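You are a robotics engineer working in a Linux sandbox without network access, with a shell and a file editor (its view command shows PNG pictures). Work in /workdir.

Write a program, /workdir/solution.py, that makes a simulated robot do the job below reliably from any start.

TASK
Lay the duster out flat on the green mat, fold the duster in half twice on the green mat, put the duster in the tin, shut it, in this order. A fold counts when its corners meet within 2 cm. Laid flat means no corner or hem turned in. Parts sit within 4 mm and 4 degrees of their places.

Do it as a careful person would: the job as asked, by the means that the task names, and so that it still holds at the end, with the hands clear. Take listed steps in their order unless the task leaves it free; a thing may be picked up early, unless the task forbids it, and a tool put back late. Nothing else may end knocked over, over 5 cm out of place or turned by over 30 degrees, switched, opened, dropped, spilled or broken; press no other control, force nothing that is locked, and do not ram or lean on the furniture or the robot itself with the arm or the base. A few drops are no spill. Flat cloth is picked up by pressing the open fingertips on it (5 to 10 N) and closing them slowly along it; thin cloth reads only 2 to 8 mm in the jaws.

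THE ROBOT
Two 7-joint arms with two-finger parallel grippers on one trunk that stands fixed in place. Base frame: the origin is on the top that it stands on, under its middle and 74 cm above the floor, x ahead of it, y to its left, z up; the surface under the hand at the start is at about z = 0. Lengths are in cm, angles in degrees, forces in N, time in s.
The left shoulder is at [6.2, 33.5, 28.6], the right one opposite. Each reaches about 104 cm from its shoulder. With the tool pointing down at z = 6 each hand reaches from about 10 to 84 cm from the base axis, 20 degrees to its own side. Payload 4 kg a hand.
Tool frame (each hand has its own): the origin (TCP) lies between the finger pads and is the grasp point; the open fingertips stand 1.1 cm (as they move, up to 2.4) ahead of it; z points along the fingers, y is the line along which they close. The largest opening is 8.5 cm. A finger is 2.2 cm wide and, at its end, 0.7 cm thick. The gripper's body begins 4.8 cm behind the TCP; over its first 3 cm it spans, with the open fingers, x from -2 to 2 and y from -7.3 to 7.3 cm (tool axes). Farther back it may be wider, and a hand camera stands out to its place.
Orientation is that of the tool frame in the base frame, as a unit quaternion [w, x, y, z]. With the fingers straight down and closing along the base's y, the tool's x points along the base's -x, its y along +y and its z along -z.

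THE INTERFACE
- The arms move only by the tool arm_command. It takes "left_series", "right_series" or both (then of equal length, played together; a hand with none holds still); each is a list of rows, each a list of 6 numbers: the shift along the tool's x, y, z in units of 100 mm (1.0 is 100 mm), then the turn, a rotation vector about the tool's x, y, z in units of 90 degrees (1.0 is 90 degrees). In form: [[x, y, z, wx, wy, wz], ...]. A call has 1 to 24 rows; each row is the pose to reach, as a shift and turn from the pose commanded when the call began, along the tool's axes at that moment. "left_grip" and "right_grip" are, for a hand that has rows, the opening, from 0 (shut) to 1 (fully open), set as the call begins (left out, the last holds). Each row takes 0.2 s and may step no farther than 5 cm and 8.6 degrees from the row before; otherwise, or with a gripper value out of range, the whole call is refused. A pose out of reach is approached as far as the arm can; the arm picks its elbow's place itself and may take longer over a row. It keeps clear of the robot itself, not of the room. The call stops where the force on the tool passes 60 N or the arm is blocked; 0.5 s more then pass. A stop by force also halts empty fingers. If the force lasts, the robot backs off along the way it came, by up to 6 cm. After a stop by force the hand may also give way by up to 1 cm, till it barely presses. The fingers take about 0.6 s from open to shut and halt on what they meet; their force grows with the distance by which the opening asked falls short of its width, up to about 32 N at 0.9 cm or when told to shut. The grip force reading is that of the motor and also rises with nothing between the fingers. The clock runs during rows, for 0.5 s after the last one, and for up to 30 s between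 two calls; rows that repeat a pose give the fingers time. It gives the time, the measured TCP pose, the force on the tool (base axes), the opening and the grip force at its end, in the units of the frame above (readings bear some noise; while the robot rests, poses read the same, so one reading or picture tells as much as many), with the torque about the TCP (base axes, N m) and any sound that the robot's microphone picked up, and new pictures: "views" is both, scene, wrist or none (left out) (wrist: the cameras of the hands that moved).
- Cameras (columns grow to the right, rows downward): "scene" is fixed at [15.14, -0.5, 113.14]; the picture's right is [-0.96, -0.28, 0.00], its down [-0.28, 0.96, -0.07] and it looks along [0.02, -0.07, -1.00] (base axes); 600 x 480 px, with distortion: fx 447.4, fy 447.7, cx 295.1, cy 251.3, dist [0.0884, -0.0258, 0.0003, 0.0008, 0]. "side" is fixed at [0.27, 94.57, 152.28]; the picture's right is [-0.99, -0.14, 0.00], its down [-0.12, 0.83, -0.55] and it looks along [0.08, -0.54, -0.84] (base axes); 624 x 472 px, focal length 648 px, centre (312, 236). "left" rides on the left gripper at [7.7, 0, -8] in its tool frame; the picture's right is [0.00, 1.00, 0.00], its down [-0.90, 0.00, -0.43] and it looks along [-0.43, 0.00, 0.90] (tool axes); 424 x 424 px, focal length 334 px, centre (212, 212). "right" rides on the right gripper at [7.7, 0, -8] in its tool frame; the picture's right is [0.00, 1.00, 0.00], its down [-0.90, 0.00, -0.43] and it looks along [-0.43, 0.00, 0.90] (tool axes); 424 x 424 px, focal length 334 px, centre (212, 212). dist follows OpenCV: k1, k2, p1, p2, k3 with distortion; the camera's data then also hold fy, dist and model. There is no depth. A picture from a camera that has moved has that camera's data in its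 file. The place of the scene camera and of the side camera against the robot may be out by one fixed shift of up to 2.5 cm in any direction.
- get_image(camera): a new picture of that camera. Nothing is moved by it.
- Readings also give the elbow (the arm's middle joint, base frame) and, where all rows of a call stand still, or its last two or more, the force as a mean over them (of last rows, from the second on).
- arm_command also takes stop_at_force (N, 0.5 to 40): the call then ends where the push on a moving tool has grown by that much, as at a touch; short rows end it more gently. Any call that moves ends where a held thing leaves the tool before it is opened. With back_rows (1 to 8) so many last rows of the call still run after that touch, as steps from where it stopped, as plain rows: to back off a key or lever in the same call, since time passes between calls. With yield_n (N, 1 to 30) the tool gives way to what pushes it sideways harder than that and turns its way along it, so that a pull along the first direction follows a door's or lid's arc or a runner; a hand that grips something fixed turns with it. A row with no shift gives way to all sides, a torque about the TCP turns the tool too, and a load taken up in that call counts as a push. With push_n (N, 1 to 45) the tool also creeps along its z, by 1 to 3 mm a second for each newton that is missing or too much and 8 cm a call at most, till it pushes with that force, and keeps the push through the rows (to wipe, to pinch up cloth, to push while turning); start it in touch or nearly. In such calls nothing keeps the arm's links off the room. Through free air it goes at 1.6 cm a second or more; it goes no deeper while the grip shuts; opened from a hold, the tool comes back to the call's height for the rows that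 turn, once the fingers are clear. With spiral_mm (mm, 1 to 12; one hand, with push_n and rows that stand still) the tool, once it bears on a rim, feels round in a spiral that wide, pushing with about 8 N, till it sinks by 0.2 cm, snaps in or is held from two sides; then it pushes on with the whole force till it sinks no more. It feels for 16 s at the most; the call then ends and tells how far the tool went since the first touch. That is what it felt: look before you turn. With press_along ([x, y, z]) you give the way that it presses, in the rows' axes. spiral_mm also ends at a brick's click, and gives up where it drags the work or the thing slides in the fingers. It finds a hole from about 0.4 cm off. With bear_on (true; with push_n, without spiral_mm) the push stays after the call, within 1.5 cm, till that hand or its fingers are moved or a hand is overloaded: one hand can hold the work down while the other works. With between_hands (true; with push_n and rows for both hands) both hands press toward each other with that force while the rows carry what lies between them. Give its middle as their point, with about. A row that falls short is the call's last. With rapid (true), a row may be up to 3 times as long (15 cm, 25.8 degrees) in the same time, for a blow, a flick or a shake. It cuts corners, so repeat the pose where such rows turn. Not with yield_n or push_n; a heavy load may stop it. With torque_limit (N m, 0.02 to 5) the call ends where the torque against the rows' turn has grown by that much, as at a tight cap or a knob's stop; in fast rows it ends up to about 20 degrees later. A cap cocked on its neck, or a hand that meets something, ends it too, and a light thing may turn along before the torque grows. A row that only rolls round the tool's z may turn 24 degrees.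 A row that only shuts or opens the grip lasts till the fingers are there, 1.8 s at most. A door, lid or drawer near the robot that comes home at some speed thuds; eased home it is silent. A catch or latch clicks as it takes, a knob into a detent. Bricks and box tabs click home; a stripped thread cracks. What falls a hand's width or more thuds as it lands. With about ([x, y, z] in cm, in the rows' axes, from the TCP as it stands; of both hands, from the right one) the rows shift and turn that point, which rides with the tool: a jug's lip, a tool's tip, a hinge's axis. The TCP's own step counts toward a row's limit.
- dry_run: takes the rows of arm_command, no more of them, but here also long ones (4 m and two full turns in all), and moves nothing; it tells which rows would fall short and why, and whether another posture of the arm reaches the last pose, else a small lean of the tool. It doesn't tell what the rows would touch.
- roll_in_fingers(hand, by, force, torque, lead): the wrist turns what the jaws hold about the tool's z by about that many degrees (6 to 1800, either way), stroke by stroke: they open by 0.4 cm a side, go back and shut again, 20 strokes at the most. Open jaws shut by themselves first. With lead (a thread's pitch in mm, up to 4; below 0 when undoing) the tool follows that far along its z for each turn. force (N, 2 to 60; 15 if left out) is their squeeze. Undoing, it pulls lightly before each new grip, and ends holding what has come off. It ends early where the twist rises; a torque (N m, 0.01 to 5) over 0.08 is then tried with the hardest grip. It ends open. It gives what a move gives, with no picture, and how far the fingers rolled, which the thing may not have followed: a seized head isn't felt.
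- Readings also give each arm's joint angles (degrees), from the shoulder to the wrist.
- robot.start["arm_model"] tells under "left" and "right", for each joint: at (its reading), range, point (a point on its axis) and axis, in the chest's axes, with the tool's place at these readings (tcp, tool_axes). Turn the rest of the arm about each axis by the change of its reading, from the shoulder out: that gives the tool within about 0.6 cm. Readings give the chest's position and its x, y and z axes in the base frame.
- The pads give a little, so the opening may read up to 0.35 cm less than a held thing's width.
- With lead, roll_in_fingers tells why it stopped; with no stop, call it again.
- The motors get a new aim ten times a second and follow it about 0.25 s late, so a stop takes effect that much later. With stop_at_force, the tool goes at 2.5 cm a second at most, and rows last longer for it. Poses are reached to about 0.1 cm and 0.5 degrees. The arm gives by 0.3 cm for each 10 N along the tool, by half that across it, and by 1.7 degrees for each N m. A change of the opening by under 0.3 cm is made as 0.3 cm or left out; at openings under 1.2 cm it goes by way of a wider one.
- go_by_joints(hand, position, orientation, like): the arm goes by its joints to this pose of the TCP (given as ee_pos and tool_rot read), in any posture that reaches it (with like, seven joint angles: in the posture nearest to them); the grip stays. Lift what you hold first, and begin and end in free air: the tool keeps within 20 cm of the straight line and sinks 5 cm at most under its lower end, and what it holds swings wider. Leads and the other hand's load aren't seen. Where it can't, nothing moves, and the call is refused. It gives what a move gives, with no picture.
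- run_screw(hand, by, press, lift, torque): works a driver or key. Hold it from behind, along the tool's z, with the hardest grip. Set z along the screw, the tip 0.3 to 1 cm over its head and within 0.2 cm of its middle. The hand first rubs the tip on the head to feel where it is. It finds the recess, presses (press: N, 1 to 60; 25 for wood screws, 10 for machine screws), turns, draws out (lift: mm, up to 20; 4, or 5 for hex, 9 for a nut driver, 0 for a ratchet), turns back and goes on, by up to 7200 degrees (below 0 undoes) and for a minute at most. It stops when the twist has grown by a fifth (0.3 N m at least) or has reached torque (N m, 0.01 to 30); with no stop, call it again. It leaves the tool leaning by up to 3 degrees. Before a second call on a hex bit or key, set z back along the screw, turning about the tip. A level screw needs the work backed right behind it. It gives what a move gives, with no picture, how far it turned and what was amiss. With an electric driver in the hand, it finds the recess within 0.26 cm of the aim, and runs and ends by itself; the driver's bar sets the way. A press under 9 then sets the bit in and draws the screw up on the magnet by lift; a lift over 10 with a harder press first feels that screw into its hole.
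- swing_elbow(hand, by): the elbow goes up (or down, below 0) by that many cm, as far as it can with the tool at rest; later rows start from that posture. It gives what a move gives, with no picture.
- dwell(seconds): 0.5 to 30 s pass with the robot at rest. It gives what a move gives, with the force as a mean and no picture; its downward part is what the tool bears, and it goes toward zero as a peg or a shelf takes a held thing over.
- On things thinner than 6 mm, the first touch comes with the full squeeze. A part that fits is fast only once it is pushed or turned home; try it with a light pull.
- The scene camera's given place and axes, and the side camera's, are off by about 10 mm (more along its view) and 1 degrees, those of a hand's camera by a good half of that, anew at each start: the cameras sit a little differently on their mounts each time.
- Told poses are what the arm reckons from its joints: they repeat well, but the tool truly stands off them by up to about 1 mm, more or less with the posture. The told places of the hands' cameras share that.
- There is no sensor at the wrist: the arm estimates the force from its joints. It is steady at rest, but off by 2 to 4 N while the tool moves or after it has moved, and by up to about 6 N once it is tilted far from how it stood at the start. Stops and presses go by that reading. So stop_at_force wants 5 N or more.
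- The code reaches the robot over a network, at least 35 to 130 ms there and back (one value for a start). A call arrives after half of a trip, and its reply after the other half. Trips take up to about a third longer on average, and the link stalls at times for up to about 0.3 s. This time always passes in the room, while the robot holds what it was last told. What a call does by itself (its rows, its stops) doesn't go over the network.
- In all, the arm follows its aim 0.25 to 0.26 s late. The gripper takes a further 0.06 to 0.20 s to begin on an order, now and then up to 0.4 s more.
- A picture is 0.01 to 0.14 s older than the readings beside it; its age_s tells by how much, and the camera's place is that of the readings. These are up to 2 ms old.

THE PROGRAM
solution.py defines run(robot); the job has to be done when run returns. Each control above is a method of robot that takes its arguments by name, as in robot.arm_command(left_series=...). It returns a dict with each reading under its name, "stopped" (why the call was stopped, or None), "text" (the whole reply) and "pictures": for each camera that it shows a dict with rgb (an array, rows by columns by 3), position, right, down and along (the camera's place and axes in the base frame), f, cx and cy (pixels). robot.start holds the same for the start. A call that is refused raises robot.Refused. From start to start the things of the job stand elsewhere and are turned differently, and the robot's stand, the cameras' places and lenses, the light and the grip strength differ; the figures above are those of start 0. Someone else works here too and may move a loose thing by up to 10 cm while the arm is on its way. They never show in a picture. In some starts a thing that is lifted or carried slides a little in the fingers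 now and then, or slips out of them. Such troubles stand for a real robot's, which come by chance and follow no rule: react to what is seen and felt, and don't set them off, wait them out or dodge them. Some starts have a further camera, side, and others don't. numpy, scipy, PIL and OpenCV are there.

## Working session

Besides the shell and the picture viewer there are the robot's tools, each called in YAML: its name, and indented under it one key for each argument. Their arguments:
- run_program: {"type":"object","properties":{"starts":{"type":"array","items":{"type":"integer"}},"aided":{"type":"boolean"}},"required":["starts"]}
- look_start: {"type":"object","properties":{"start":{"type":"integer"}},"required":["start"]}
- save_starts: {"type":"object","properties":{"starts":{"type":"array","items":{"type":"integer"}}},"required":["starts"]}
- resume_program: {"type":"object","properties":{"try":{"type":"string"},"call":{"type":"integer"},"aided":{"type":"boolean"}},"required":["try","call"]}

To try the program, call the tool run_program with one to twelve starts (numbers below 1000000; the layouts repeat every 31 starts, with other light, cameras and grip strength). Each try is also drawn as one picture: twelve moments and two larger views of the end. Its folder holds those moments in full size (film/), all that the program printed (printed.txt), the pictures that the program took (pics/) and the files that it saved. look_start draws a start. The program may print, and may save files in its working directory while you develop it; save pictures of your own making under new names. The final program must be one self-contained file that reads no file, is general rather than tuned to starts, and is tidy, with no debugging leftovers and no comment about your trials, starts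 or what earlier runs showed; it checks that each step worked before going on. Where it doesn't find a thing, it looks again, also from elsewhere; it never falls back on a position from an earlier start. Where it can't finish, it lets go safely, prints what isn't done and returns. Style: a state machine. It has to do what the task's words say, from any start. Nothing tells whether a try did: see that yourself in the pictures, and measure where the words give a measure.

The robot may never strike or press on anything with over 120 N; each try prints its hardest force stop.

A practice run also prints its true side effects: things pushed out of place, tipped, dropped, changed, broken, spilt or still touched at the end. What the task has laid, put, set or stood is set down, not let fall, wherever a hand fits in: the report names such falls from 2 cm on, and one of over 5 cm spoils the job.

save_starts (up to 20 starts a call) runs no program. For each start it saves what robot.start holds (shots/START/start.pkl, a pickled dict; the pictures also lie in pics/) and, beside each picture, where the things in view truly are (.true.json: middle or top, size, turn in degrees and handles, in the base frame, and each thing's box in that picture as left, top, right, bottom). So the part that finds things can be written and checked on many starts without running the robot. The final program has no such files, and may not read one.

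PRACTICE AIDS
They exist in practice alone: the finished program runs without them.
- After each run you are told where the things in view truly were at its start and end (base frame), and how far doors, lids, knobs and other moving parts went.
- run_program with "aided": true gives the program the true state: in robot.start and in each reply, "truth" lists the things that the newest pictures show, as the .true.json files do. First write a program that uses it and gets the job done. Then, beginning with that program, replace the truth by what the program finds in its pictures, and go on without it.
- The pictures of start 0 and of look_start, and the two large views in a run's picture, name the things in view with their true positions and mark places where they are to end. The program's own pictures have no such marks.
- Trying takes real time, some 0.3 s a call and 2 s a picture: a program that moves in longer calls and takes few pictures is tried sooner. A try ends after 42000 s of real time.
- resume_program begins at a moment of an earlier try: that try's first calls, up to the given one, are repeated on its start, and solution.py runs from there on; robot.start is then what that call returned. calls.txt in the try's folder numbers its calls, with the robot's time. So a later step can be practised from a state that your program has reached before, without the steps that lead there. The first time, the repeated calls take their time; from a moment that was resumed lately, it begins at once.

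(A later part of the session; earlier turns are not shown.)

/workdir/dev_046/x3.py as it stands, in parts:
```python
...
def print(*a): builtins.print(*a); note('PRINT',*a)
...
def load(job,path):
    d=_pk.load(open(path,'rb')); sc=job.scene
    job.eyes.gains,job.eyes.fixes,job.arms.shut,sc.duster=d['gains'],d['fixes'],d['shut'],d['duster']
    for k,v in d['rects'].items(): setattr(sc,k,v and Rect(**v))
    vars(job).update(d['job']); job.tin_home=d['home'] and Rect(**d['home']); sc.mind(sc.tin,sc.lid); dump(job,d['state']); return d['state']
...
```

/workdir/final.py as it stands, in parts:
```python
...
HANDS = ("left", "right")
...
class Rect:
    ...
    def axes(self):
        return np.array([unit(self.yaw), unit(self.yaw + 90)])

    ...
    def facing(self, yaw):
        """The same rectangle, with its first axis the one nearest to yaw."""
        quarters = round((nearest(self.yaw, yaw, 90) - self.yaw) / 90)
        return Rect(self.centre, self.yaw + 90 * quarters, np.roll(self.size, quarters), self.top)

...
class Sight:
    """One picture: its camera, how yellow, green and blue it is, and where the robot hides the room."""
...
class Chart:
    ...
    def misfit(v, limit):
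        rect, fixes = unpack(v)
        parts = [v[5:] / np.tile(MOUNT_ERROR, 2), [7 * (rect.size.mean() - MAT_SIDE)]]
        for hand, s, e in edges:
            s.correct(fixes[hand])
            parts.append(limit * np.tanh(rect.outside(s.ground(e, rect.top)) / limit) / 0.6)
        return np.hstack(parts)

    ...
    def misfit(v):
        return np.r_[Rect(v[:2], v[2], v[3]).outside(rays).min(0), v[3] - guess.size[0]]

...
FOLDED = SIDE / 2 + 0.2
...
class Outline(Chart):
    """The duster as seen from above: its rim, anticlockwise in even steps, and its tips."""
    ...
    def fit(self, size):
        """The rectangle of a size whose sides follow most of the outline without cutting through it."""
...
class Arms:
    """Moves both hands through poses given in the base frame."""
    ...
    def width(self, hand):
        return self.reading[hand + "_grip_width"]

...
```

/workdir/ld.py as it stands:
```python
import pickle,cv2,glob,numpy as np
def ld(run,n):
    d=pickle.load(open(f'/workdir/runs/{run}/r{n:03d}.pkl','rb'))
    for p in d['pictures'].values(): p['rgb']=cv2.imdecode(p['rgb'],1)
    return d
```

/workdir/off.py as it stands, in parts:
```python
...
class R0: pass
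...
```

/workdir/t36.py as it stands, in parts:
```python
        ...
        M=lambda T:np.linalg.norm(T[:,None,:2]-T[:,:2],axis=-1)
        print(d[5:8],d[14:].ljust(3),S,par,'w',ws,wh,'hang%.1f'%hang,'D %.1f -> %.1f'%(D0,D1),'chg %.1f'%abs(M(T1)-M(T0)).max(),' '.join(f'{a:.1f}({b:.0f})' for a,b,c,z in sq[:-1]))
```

View /workdir/m.png

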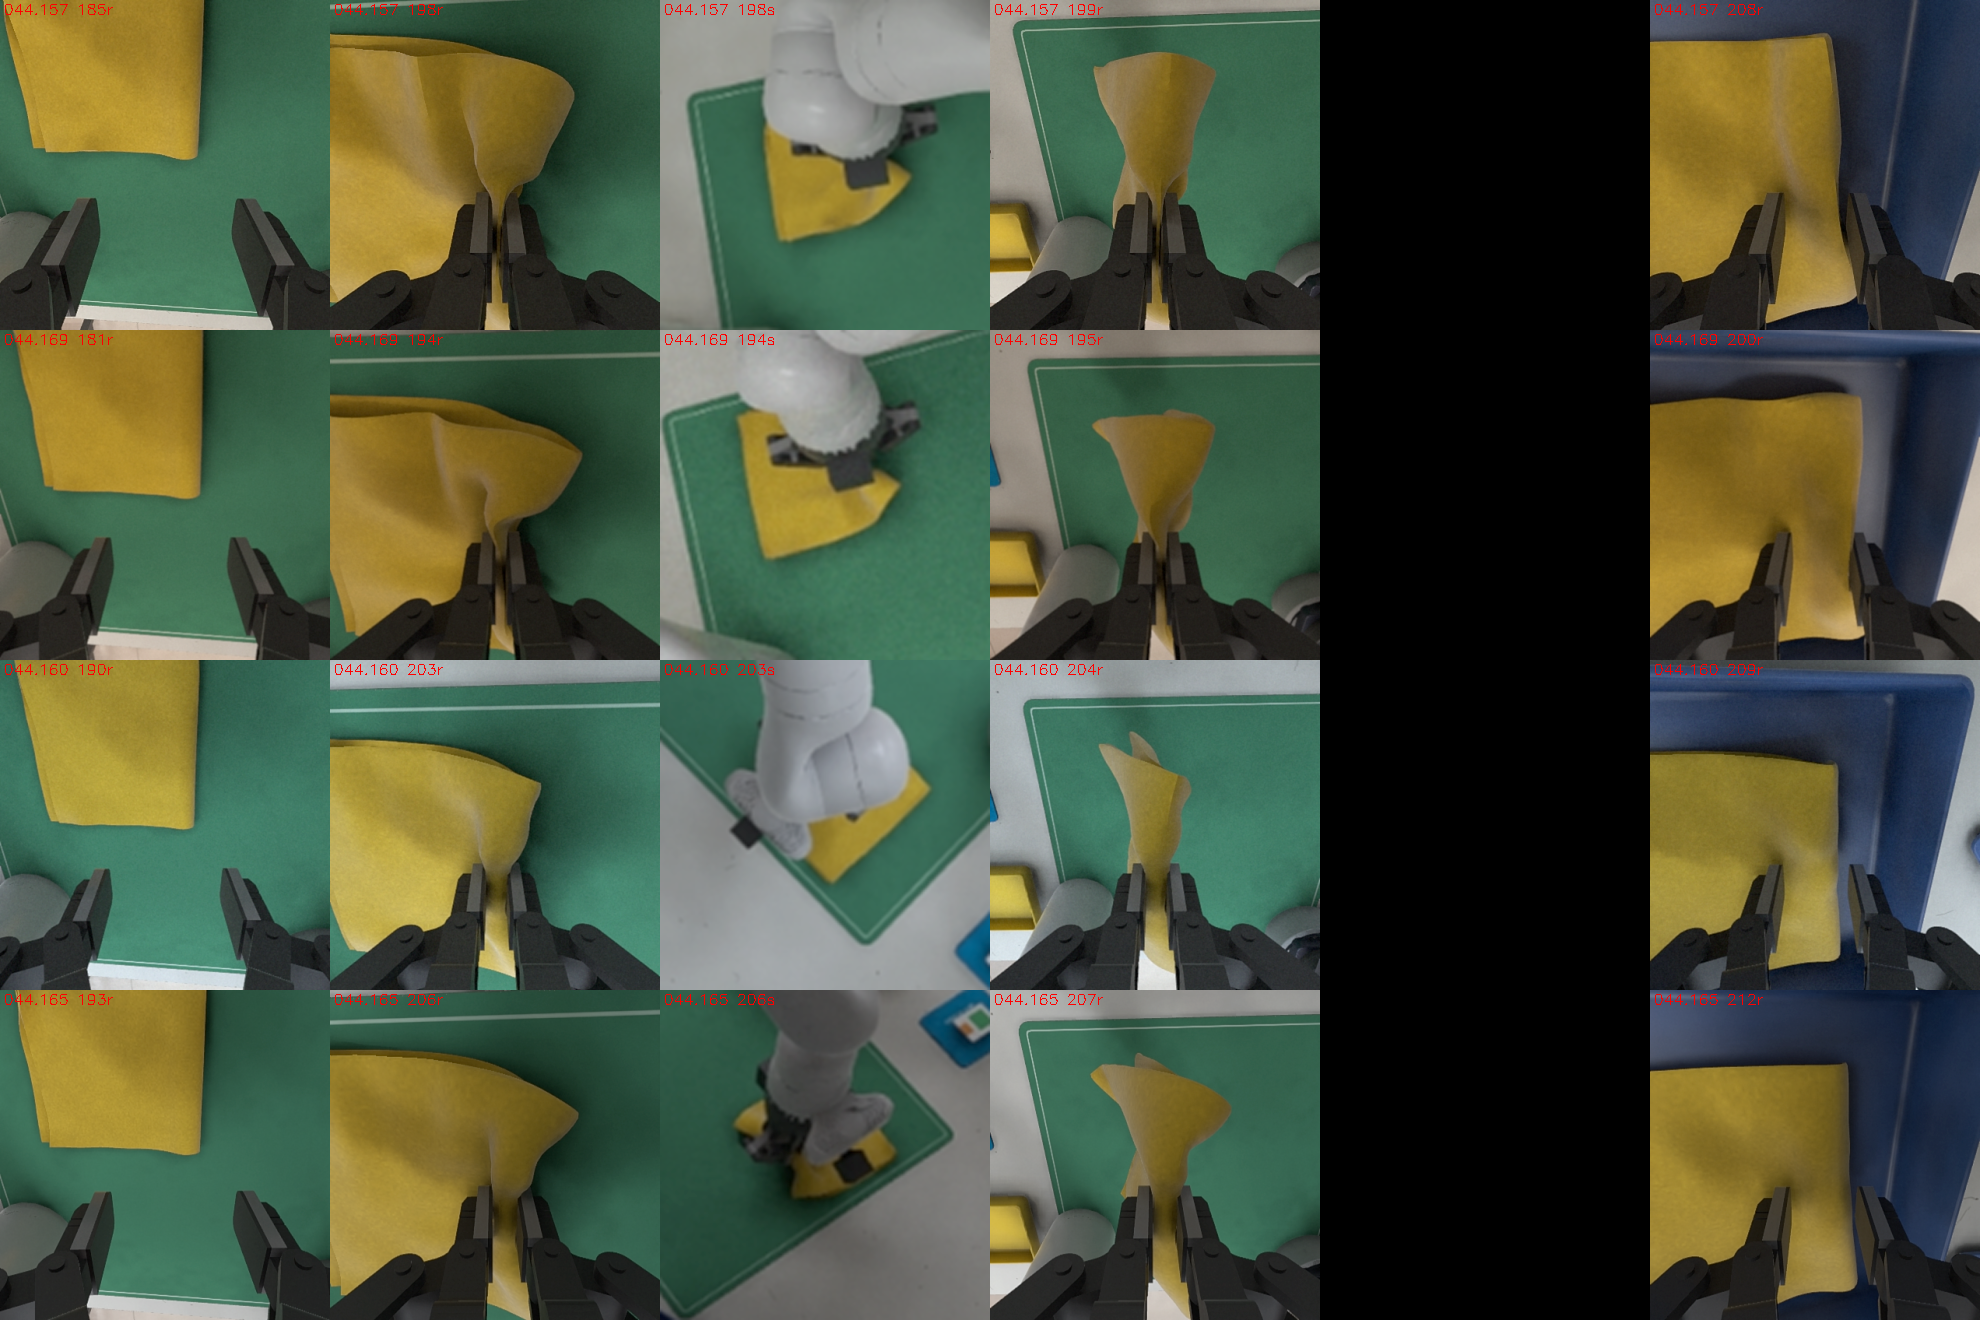

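```bash
cd /workdir; sed -e "s/' '.join(f'{a:.1f}({b:.0f})' for a,b,c,z in sq\[:-1\])/'in',' '.join(f'{c+a\/2-sq[0][2]-sq[0][0]\/2:+.1f}' for a,b,c,z in sq[1:-1]),'z',' '.join(f'{z:.2f}' for a,b,c,z in sq[:-1])/" -e "s/'hang%.1f'%hang,'D %.1f -> %.1f'%(D0,D1),//" t36.py > t42.py; python3 t42.py 038 039 040 044 046 | sort -t'[' -k2 | cut -c1-190
```

```text
044 157 S0 o5.7 p10.0 tilt5.4 w [0.33] 0.33 chg 1.7 in -0.4 -0.4 -0.2 -0.3 -0.1 +0.0 -0.2 z 2.34 2.40 2.51 2.56 2.64 2.66 2.69 2.78
040 140 S0 o5.8 p10.0 tilt5.3 w [0.36, 0.4] 0.4 chg 1.2 in -0.4 -0.2 -0.3 -0.0 -0.1 -0.2 -0.4 z 2.39 2.47 2.61 2.73 2.76 2.88 2.97 3.05
040 145 S0 o5.8 p10.0 tilt5.3 w [0.36, 0.53] 0.53 chg 10.8 in -0.3 -0.3 -0.4 -0.3 -0.2 -0.2 -0.1 z 2.42 2.48 2.58 2.67 2.71 2.73 2.79 2.89
044 163 S1 o5.7 p15.0 tilt5.4 w [0.36] 0.36 chg 0.5 in -0.5 -0.5 -0.4 -0.3 -0.1 -0.1 -0.4 z 2.43 2.45 2.59 2.69 2.73 2.74 2.82 2.89
046 192 S0 o5.9 p15.0 tilt5.2 w [0.41, 0.67] 0.67 chg 2.7 in -0.4 -0.5 -0.4 -0.3 -0.1 +0.0 -0.2 z 2.37 2.41 2.52 2.66 2.70 2.75 2.76 2.87
044 161 S0 o5.7 p10.0 tilt5.4 w [0.43] 0.4 chg 2.7 in -0.4 -0.4 -0.5 -0.2 -0.1 -0.1 -0.4 z 2.42 2.48 2.63 2.72 2.77 2.79 2.84 2.91
044 169 S0 o5.7 p10.0 tilt5.4 w [0.43] 0.41 chg 1.7 in -0.3 -0.4 -0.0 +0.2 -0.0 -0.1 -0.2 z 2.38 2.45 2.57 2.67 2.67 2.75 2.78 2.88
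040 126 S1 o6.2 p10.0 tilt5.0 w [0.47] 0.47 chg 1.9 in -0.3 -0.4 -0.3 -0.4 -0.1 -0.1 -0.1 -0.3 z 2.34 2.40 2.55 2.68 2.72 2.78 2.82 2.89 2.93
044 173 S1 o5.7 p15.0 tilt5.4 w [0.48] 0.48 chg 2.2 in -0.5 -0.1 -0.5 -0.1 -0.2 +0.0 +0.2 z 2.41 2.43 2.59 2.65 2.74 2.74 2.75 2.85
040 144 S1 o6.2 p10.0 tilt5.0 w [0.52] 0.52 chg 0.3 in -0.4 -0.3 -0.4 -0.5 -0.2 +0.1 -0.1 -0.1 z 2.27 2.34 2.49 2.59 2.68 2.70 2.74 2.81 2.87
046 254 S0 o5.9 p15.0 tilt5.2 w [0.53, 0.84] 0.84 chg 1.3 in -0.4 -0.5 -0.1 -0.3 +0.1 +0.1 -0.3 z 2.36 2.39 2.50 2.69 2.70 2.75 2.75 2.85
040 143 S0 o5.2 p10.0 tilt5.8 w [0.56] 0.56 chg 1.0 in -0.3 -0.3 -0.4 -0.2 +0.0 -0.1 z 2.54 2.60 2.69 2.72 2.76 2.77 2.88
038 14  S1 o6.2 p10.0 tilt6.0 w [0.59] 0.59 chg 0.7 in +0.1 -0.2 -0.2 -0.1 -0.4 -0.2 -0.1 +0.1 +0.0 z 2.22 2.19 2.27 2.40 2.52 2.57 2.58 2.61 2.63 2.71
039 26  S0 o5.2 p10.0 tilt5.8 w [0.59] 0.59 chg 2.1 in -0.4 -0.4 -0.3 +0.0 -0.0 +0.1 z 2.54 2.59 2.67 2.71 2.75 2.77 2.84
044 181 S1 o5.7 p15.0 tilt5.4 w [0.61] 0.61 chg 1.8 in -0.4 -0.3 -0.4 -0.4 +0.1 +0.1 -0.3 z 2.37 2.44 2.55 2.65 2.70 2.74 2.76 2.85
039 8   S0 o5.2 p10.0 tilt5.8 w [0.65] 0.61 chg 2.4 in -0.3 -0.5 -0.4 -0.2 -0.1 -0.3 z 2.50 2.54 2.63 2.71 2.72 2.77 2.81
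039 10  S0 o5.2 p10.0 tilt5.8 w [0.68] 0.65 chg 0.5 in -0.2 -0.3 -0.4 -0.1 -0.1 -0.2 z 2.50 2.57 2.68 2.75 2.73 2.80 2.85
039 12  S0 o5.2 p10.0 tilt5.8 w [0.6] 0.6 chg 0.3 in -0.3 -0.3 -0.4 -0.1 -0.0 -0.2 z 2.54 2.61 2.68 2.74 2.77 2.82 2.85
040 128 S0 o5.2 p10.0 tilt5.8 w [0.6] 0.6 chg 1.2 in -0.4 -0.4 -0.5 -0.3 -0.3 -0.1 z 2.53 2.59 2.68 2.76 2.78 2.82 2.87
039 0   S0 o5.2 p10.0 tilt5.8 w [0.72] 0.68 chg 0.3 in -0.6 -0.3 -0.3 -0.1 -0.2 -0.1 z 2.47 2.49 2.60 2.65 2.70 2.71 2.77
044 162 S0 o5.7 p10.0 tilt5.4 w [0.72] 0.72 chg 1.5 in -0.3 -0.2 -0.4 -0.0 -0.2 -0.1 -0.1 z 2.40 2.47 2.59 2.66 2.72 2.74 2.79 2.84
044 155 S0 o5.7 p10.0 tilt5.4 w [0.76] 0.72 chg 1.5 in -0.4 -0.3 -0.4 -0.1 -0.0 -0.2 -0.1 z 2.51 2.59 2.71 2.80 2.85 2.87 2.95 2.97
040 141 S1 o6.2 p10.0 tilt5.0 w [0.78] 0.78 chg 2.1 in -0.4 -0.3 -0.3 -0.2 -0.3 -0.1 -0.1 -0.3 z 2.35 2.42 2.53 2.61 2.75 2.78 2.81 2.86 2.92
040 129 S1 o6.2 p10.0 tilt5.0 w [0.81] 0.64 chg 0.5 in -0.4 -0.3 -0.4 -0.5 -0.2 -0.0 -0.1 -0.1 z 2.28 2.35 2.48 2.63 2.70 2.73 2.73 2.81 2.95
044 167 S0 o5.7 p10.0 tilt5.4 w [0.8] 0.76 chg 0.9 in -0.4 -0.4 -0.4 -0.3 -0.1 +0.1 -0.1 z 2.38 2.47 2.63 2.70 2.71 2.75 2.79 2.86
038 12  S0 o5.2 p10.0 tilt6.0 w [0.95] 0.68 chg 0.9 in +0.1 -0.0 +0.0 -0.1 +0.1 +0.1 +0.2 z 2.54 2.52 2.62 2.70 2.74 2.75 2.79 2.86
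038 0   S1 o6.2 p10.0 tilt6.0 w [0.96] 0.92 chg 1.9 in +0.1 -0.0 +0.1 -0.0 -0.1 -0.1 +0.1 +0.3 +0.3 z 2.30 2.27 2.38 2.49 2.59 2.66 2.67 2.69 2.71 2.73
044 158 S1 o5.7 p15.0 tilt5.4 w [0.97] 0.97 chg 0.4 in -0.5 -0.4 -0.5 -0.3 -0.1 +0.1 -0.1 z 2.44 2.47 2.58 2.68 2.76 2.75 2.82 2.87
038 7   S0 o5.2 p10.0 tilt6.0 w [0.97] 0.97 chg 1.1 in +0.1 -0.2 -0.3 -0.1 +0.1 +0.1 +0.2 z 2.50 2.48 2.57 2.67 2.70 2.73 2.74 2.84
044 165 S1 o5.7 p15.0 tilt5.4 w [1.03] 1.03 chg 0.9 in -0.6 -0.7 -0.5 -0.2 -0.0 -0.2 -0.1 z 2.38 2.45 2.54 2.62 2.70 2.73 2.77 2.84
038 3   S0 o5.2 p10.0 tilt6.0 w [1.04] 1.04 chg 0.5 in +0.1 -0.1 -0.1 -0.0 +0.0 -0.0 +0.2 z 2.55 2.52 2.57 2.70 2.73 2.74 2.80 2.83
038 8   S0 o5.2 p10.0 tilt6.0 w [1.04] 1.04 chg 1.1 in +0.1 -0.1 -0.0 +0.0 +0.1 +0.1 +0.3 z 2.52 2.50 2.59 2.66 2.71 2.74 2.76 2.83
044 160 S1 o5.7 p15.0 tilt5.4 w [1.05] 1.05 chg 0.6 in -0.4 -0.4 -0.3 -0.3 -0.0 -0.0 -0.0 z 2.42 2.47 2.57 2.68 2.74 2.77 2.78 2.88
040 135 S0 o5.2 p10.0 tilt5.8 w [1.09] 1.09 chg 0.6 in -0.4 -0.4 -0.3 -0.2 -0.1 -0.0 z 2.52 2.56 2.66 2.72 2.72 2.77 2.82
039 6   S0 o5.2 p10.0 tilt5.8 w [1.09] 1.09 chg 1.0 in -0.5 -0.3 -0.3 -0.2 -0.1 -0.1 z 2.52 2.56 2.67 2.73 2.75 2.78 2.81
040 125 S0 o5.2 p10.0 tilt5.8 w [1.0] 1.0 chg 16.1 in -0.3 -0.3 -0.5 -0.1 -0.1 -0.0 z 2.50 2.53 2.64 2.70 2.72 2.74 2.82
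040 146 S1 o6.2 p10.0 tilt5.0 w [1.15] 1.21 chg 0.4 in -0.6 -0.3 -0.4 -0.3 -0.2 -0.2 -0.1 -0.0 z 2.30 2.37 2.49 2.61 2.70 2.72 2.76 2.80 2.85
```

```bash
cd /workdir; cat off.py; cat > t43.py <<'E'
from off import *
import pickle,ast
rows=[]
for r in sys.argv[1:]:
  for dd in sorted(glob.glob(f'runs/{r}_start*')):
    run=dd[5:]; n=0; on=False; hit=None
    for l in open(dd+'/log.txt'):
        m=re.match(r'(\d+) \w+ t=',l)
        if m: n=int(m[1])
        if l.startswith('STATE'): on=l.split()[1]=='check_folds'
        if l.startswith('== find_duster') and on: hit=n; break
    if not hit: continue
    st=pickle.load(open(sorted(glob.glob(f'runs/{run}/state*.pk'))[-1],'rb'))
    d=ld(run,hit); r0=R0(); r0.start=d; a=Arms(r0); c=[k for k in d['pictures'] if k in HANDS][0]; p=d['pictures'][c]
    s=Sight(p,st['gains'][c],st['fixes'][c],((),()),a.width(c)); t={t['name']:t for t in d['truth']}['duster']; T=np.array(t['own_corners'])
    o=Outline([s],t['centre'][:2],14); sh=o.fit((FOLDED,FOLDED)).facing(0); short,over=o.misfit(sh)
    al=(o.rim-sh.centre)@sh.axes().T; ext=al.max(0)-al.min(0); cg=np.linalg.norm(al-[al[:,0].min(),al[:,1].max()],axis=1).min()
    rows.append((np.linalg.norm(T[:,None]-T,axis=-1).max(),np.linalg.norm(T[:,None,:2]-T[:,:2],axis=-1).max(),run[:3]+'.'+run[9:],short,over,*ext,cg,o.area/784))
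for x in sorted(rows): print('%.1f %.1f %-8s short %.2f over %.2f ext %.1f %.1f gap %.2f a %.3f'%x)
E
python3 t43.py 039 040 044 045 046
```

```text
import glob,re,sys,time
from ld import *
exec(''.join(open(f'/workdir/dev/{n}.py').read() for n in ('core','sight','cloth','arms','eyes')))
class R0: pass
def nums(run): return sorted(int(f[-7:-4]) for f in glob.glob(f'/workdir/runs/{run}/r*.pkl'))
def replay(run,fixes=None,only=None):
    r=R0(); r.start=ld(run,0); a=Arms(r); e=Eyes(r,a); out={}
    if fixes: e.fixes.update(fixes)
    if r.start['time']>1:
        import pickle; e.gains=pickle.load(open(f'/workdir/cal{run.split("start")[1]}.pkl','rb'))[0]
    for n in nums(run)[1:]:
        if only and n not in only: continue
        d=ld(run,n)
        if 'left_ee_pos' in d: a.reading=d
        for c,p in d['pictures'].items():
            s=Sight(p,e.gains[c],e.fixes[c],e.hiding(c),a.width(c) if c in HANDS else None); s.rgb=p['rgb']; s.cam=c; s.truth={t['name']:t for t in d.get('truth',[])}; s.n=n
            out[n,c]=s
    return out,{t['name']:t for t in r.start.get('truth',[])}
def calib(run):
    S,T=replay(run); L=list(S.values())
    ch=Chart([L[2],L[5]],'green',(15,15),40,0.4).keep_largest(1.5); m0=bounding(ch.rim,0.2)
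    mat,fx=calibrate([(s.cam,s) for s in L[1:8]],m0)
    for s in L[1:]: s.correct(fx[s.cam])
    return L,T
def topdown(s,ch,z=0.3):
    at=s.pixels(np.dstack([ch.xy,np.full(ch.xy.shape[:2],z)])).astype(np.float32)
    return cv2.remap(s.rgb[:,:,::-1],at,None,cv2.INTER_CUBIC)
def px(ch,p): return tuple(int(v) for v in np.round((np.asarray(p)[:2]-ch.origin)/ch.cell))
def show(ims,cols):
    ims=[np.ascontiguousarray(i) for i in ims]
    while len(ims)%cols: ims.append(0*ims[0])
    cv2.imwrite('/workdir/m.png',np.vstack([np.hstack(ims[i:i+cols]) for i in range(0,len(ims),cols)]))
def upright(im): return np.ascontiguousarray(im.transpose(1,0,2)[::-1,::-1])
def draw(s,o,c=None,label='',size=530):
    im=upright(topdown(s,o)); k=size/len(im); im=cv2.resize(im,(size,size),interpolation=cv2.INTER_CUBIC)
    P=lambda p:tuple(int(v) for v in (size-(np.asarray(p)[:2]-o.origin)/o.cell*k-k/2)[::-1])
    for p,op in zip(o.rim[::3],o.open[::3]): cv2.circle(im,P(p),0,(255,0,0) if op else (0,0,255),-1)
    if c is not None:
        for i,p in enumerate(c): cv2.circle(im,P(p),2,(255,255,255),-1);cv2.putText(im,str(i),P(p),0,.45,(255,255,255),1)
    for t in o.tips:
        cv2.line(im,P(t.place),P(t.place+2*unit(t.inward)),(0,0,255),1); cv2.putText(im,f'{t.quality:.2f}',P(t.place-1.5*unit(t.inward)),0,.4,(0,0,200),1)
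    cv2.putText(im,label,(3,14),0,.5,(0,0,255),1)
    return im
0.8 0.7 045.161  short 0.28 over 0.18 ext 14.2 14.4 gap 0.53 a 0.257
0.9 0.9 045.158  short 0.33 over 0.19 ext 14.2 14.4 gap 0.46 a 0.256
0.9 0.7 045.181  short 0.29 over 0.18 ext 14.2 14.4 gap 0.63 a 0.256
1.0 0.9 044.160  short 0.28 over 0.08 ext 14.2 14.2 gap 0.49 a 0.254
1.1 0.9 044.165  short 0.40 over 0.29 ext 14.2 14.5 gap 0.61 a 0.257
1.1 1.1 045.157  short 0.33 over 0.19 ext 14.2 14.5 gap 0.44 a 0.257
1.2 0.5 045.165  short 0.28 over 0.11 ext 14.3 14.2 gap 0.56 a 0.256
1.2 1.2 044.157  short 0.56 over 0.21 ext 14.3 14.4 gap 0.54 a 0.256
1.2 1.2 045.167  short 0.51 over 0.23 ext 14.4 14.5 gap 0.53 a 0.258
1.3 1.2 044.158  short 0.31 over 0.15 ext 14.1 14.4 gap 0.56 a 0.255
1.4 0.6 044.163  short 0.28 over 0.31 ext 14.5 14.5 gap 0.77 a 0.260
1.4 0.6 045.163  short 0.21 over 0.20 ext 14.4 14.5 gap 0.51 a 0.259
1.4 0.9 045.160  short 0.32 over 0.16 ext 14.4 14.3 gap 0.66 a 0.256
1.4 1.1 044.169  short 0.34 over 0.31 ext 14.5 14.7 gap 0.68 a 0.264
1.7 1.0 044.173  short 0.41 over 0.22 ext 14.2 14.5 gap 0.58 a 0.256
1.8 1.1 045.173  short 0.36 over 0.21 ext 14.1 14.5 gap 0.52 a 0.255
1.8 1.8 046.254  short 0.33 over 0.86 ext 15.2 14.6 gap 1.28 a 0.266
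1.8 1.7 040.128  short 0.34 over 0.32 ext 14.4 14.6 gap 0.43 a 0.257
2.0 1.9 040.146  short 0.51 over 0.54 ext 14.7 14.8 gap 1.23 a 0.264
2.0 1.9 046.192  short 0.49 over 0.22 ext 14.3 14.5 gap 0.62 a 0.258
2.1 2.1 040.141  short 0.41 over 0.36 ext 14.6 14.4 gap 1.05 a 0.259
2.1 2.0 039.8    short 0.37 over 0.68 ext 14.9 15.0 gap 1.13 a 0.272
2.1 2.1 044.162  short 0.25 over 0.17 ext 14.4 14.1 gap 0.52 a 0.256
2.2 2.1 040.129  short 0.80 over 0.34 ext 14.6 14.6 gap 1.51 a 0.259
2.2 2.1 040.135  short 0.51 over 0.32 ext 14.6 14.5 gap 1.19 a 0.260
2.2 2.2 044.155  short 0.50 over 0.25 ext 14.2 14.5 gap 0.42 a 0.259
2.3 2.3 039.6    short 0.25 over 0.44 ext 14.6 14.7 gap 0.85 a 0.268
2.3 2.3 044.161  short 0.28 over 0.27 ext 14.4 14.6 gap 0.60 a 0.260
2.3 2.3 039.12   short 0.63 over 0.86 ext 14.7 15.2 gap 1.69 a 0.269
2.4 2.4 040.126  short 0.59 over 0.24 ext 14.5 14.4 gap 0.60 a 0.256
2.4 2.4 039.9    short 0.73 over 0.69 ext 14.6 15.0 gap 1.71 a 0.267
2.4 2.4 039.0    short 0.23 over 0.31 ext 14.5 14.6 gap 0.67 a 0.266
2.4 2.4 039.18   short 0.30 over 0.67 ext 14.6 15.0 gap 1.13 a 0.270
2.5 2.3 045.169  short 0.79 over 0.52 ext 14.2 14.9 gap 1.34 a 0.256
2.5 2.4 040.145  short 0.94 over 0.61 ext 15.1 14.4 gap 1.40 a 0.256
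2.5 2.5 039.3    short 0.73 over 0.55 ext 14.6 14.9 gap 1.55 a 0.266
2.5 2.5 039.7    short 0.58 over 0.81 ext 14.8 15.1 gap 1.53 a 0.271
2.6 2.6 039.13   short 0.77 over 0.96 ext 14.7 15.3 gap 1.56 a 0.269
2.7 2.6 040.143  short 0.79 over 0.77 ext 15.1 14.9 gap 1.70 a 0.260
2.7 2.7 039.10   short 0.41 over 0.87 ext 14.4 15.3 gap 1.35 a 0.268
2.8 2.8 039.14   short 0.31 over 0.84 ext 14.5 15.1 gap 1.29 a 0.268
2.9 2.7 040.140  short 0.45 over 0.35 ext 14.3 14.6 gap 0.68 a 0.255
3.0 3.0 040.125  short 0.45 over 0.95 ext 14.4 15.3 gap 0.71 a 0.272
3.1 3.1 040.144  short 0.49 over 1.40 ext 15.7 14.9 gap 2.09 a 0.275
3.3 3.2 044.167  short 0.42 over 0.73 ext 14.6 14.9 gap 1.03 a 0.262
3.9 3.9 039.26   short 1.41 over 1.35 ext 14.6 15.5 gap 2.05 a 0.260
4.0 3.9 044.181  short 0.52 over 0.71 ext 15.2 14.8 gap 0.82 a 0.267
4.4 4.0 045.162  short 0.97 over 0.65 ext 14.4 14.9 gap 1.40 a 0.244
```

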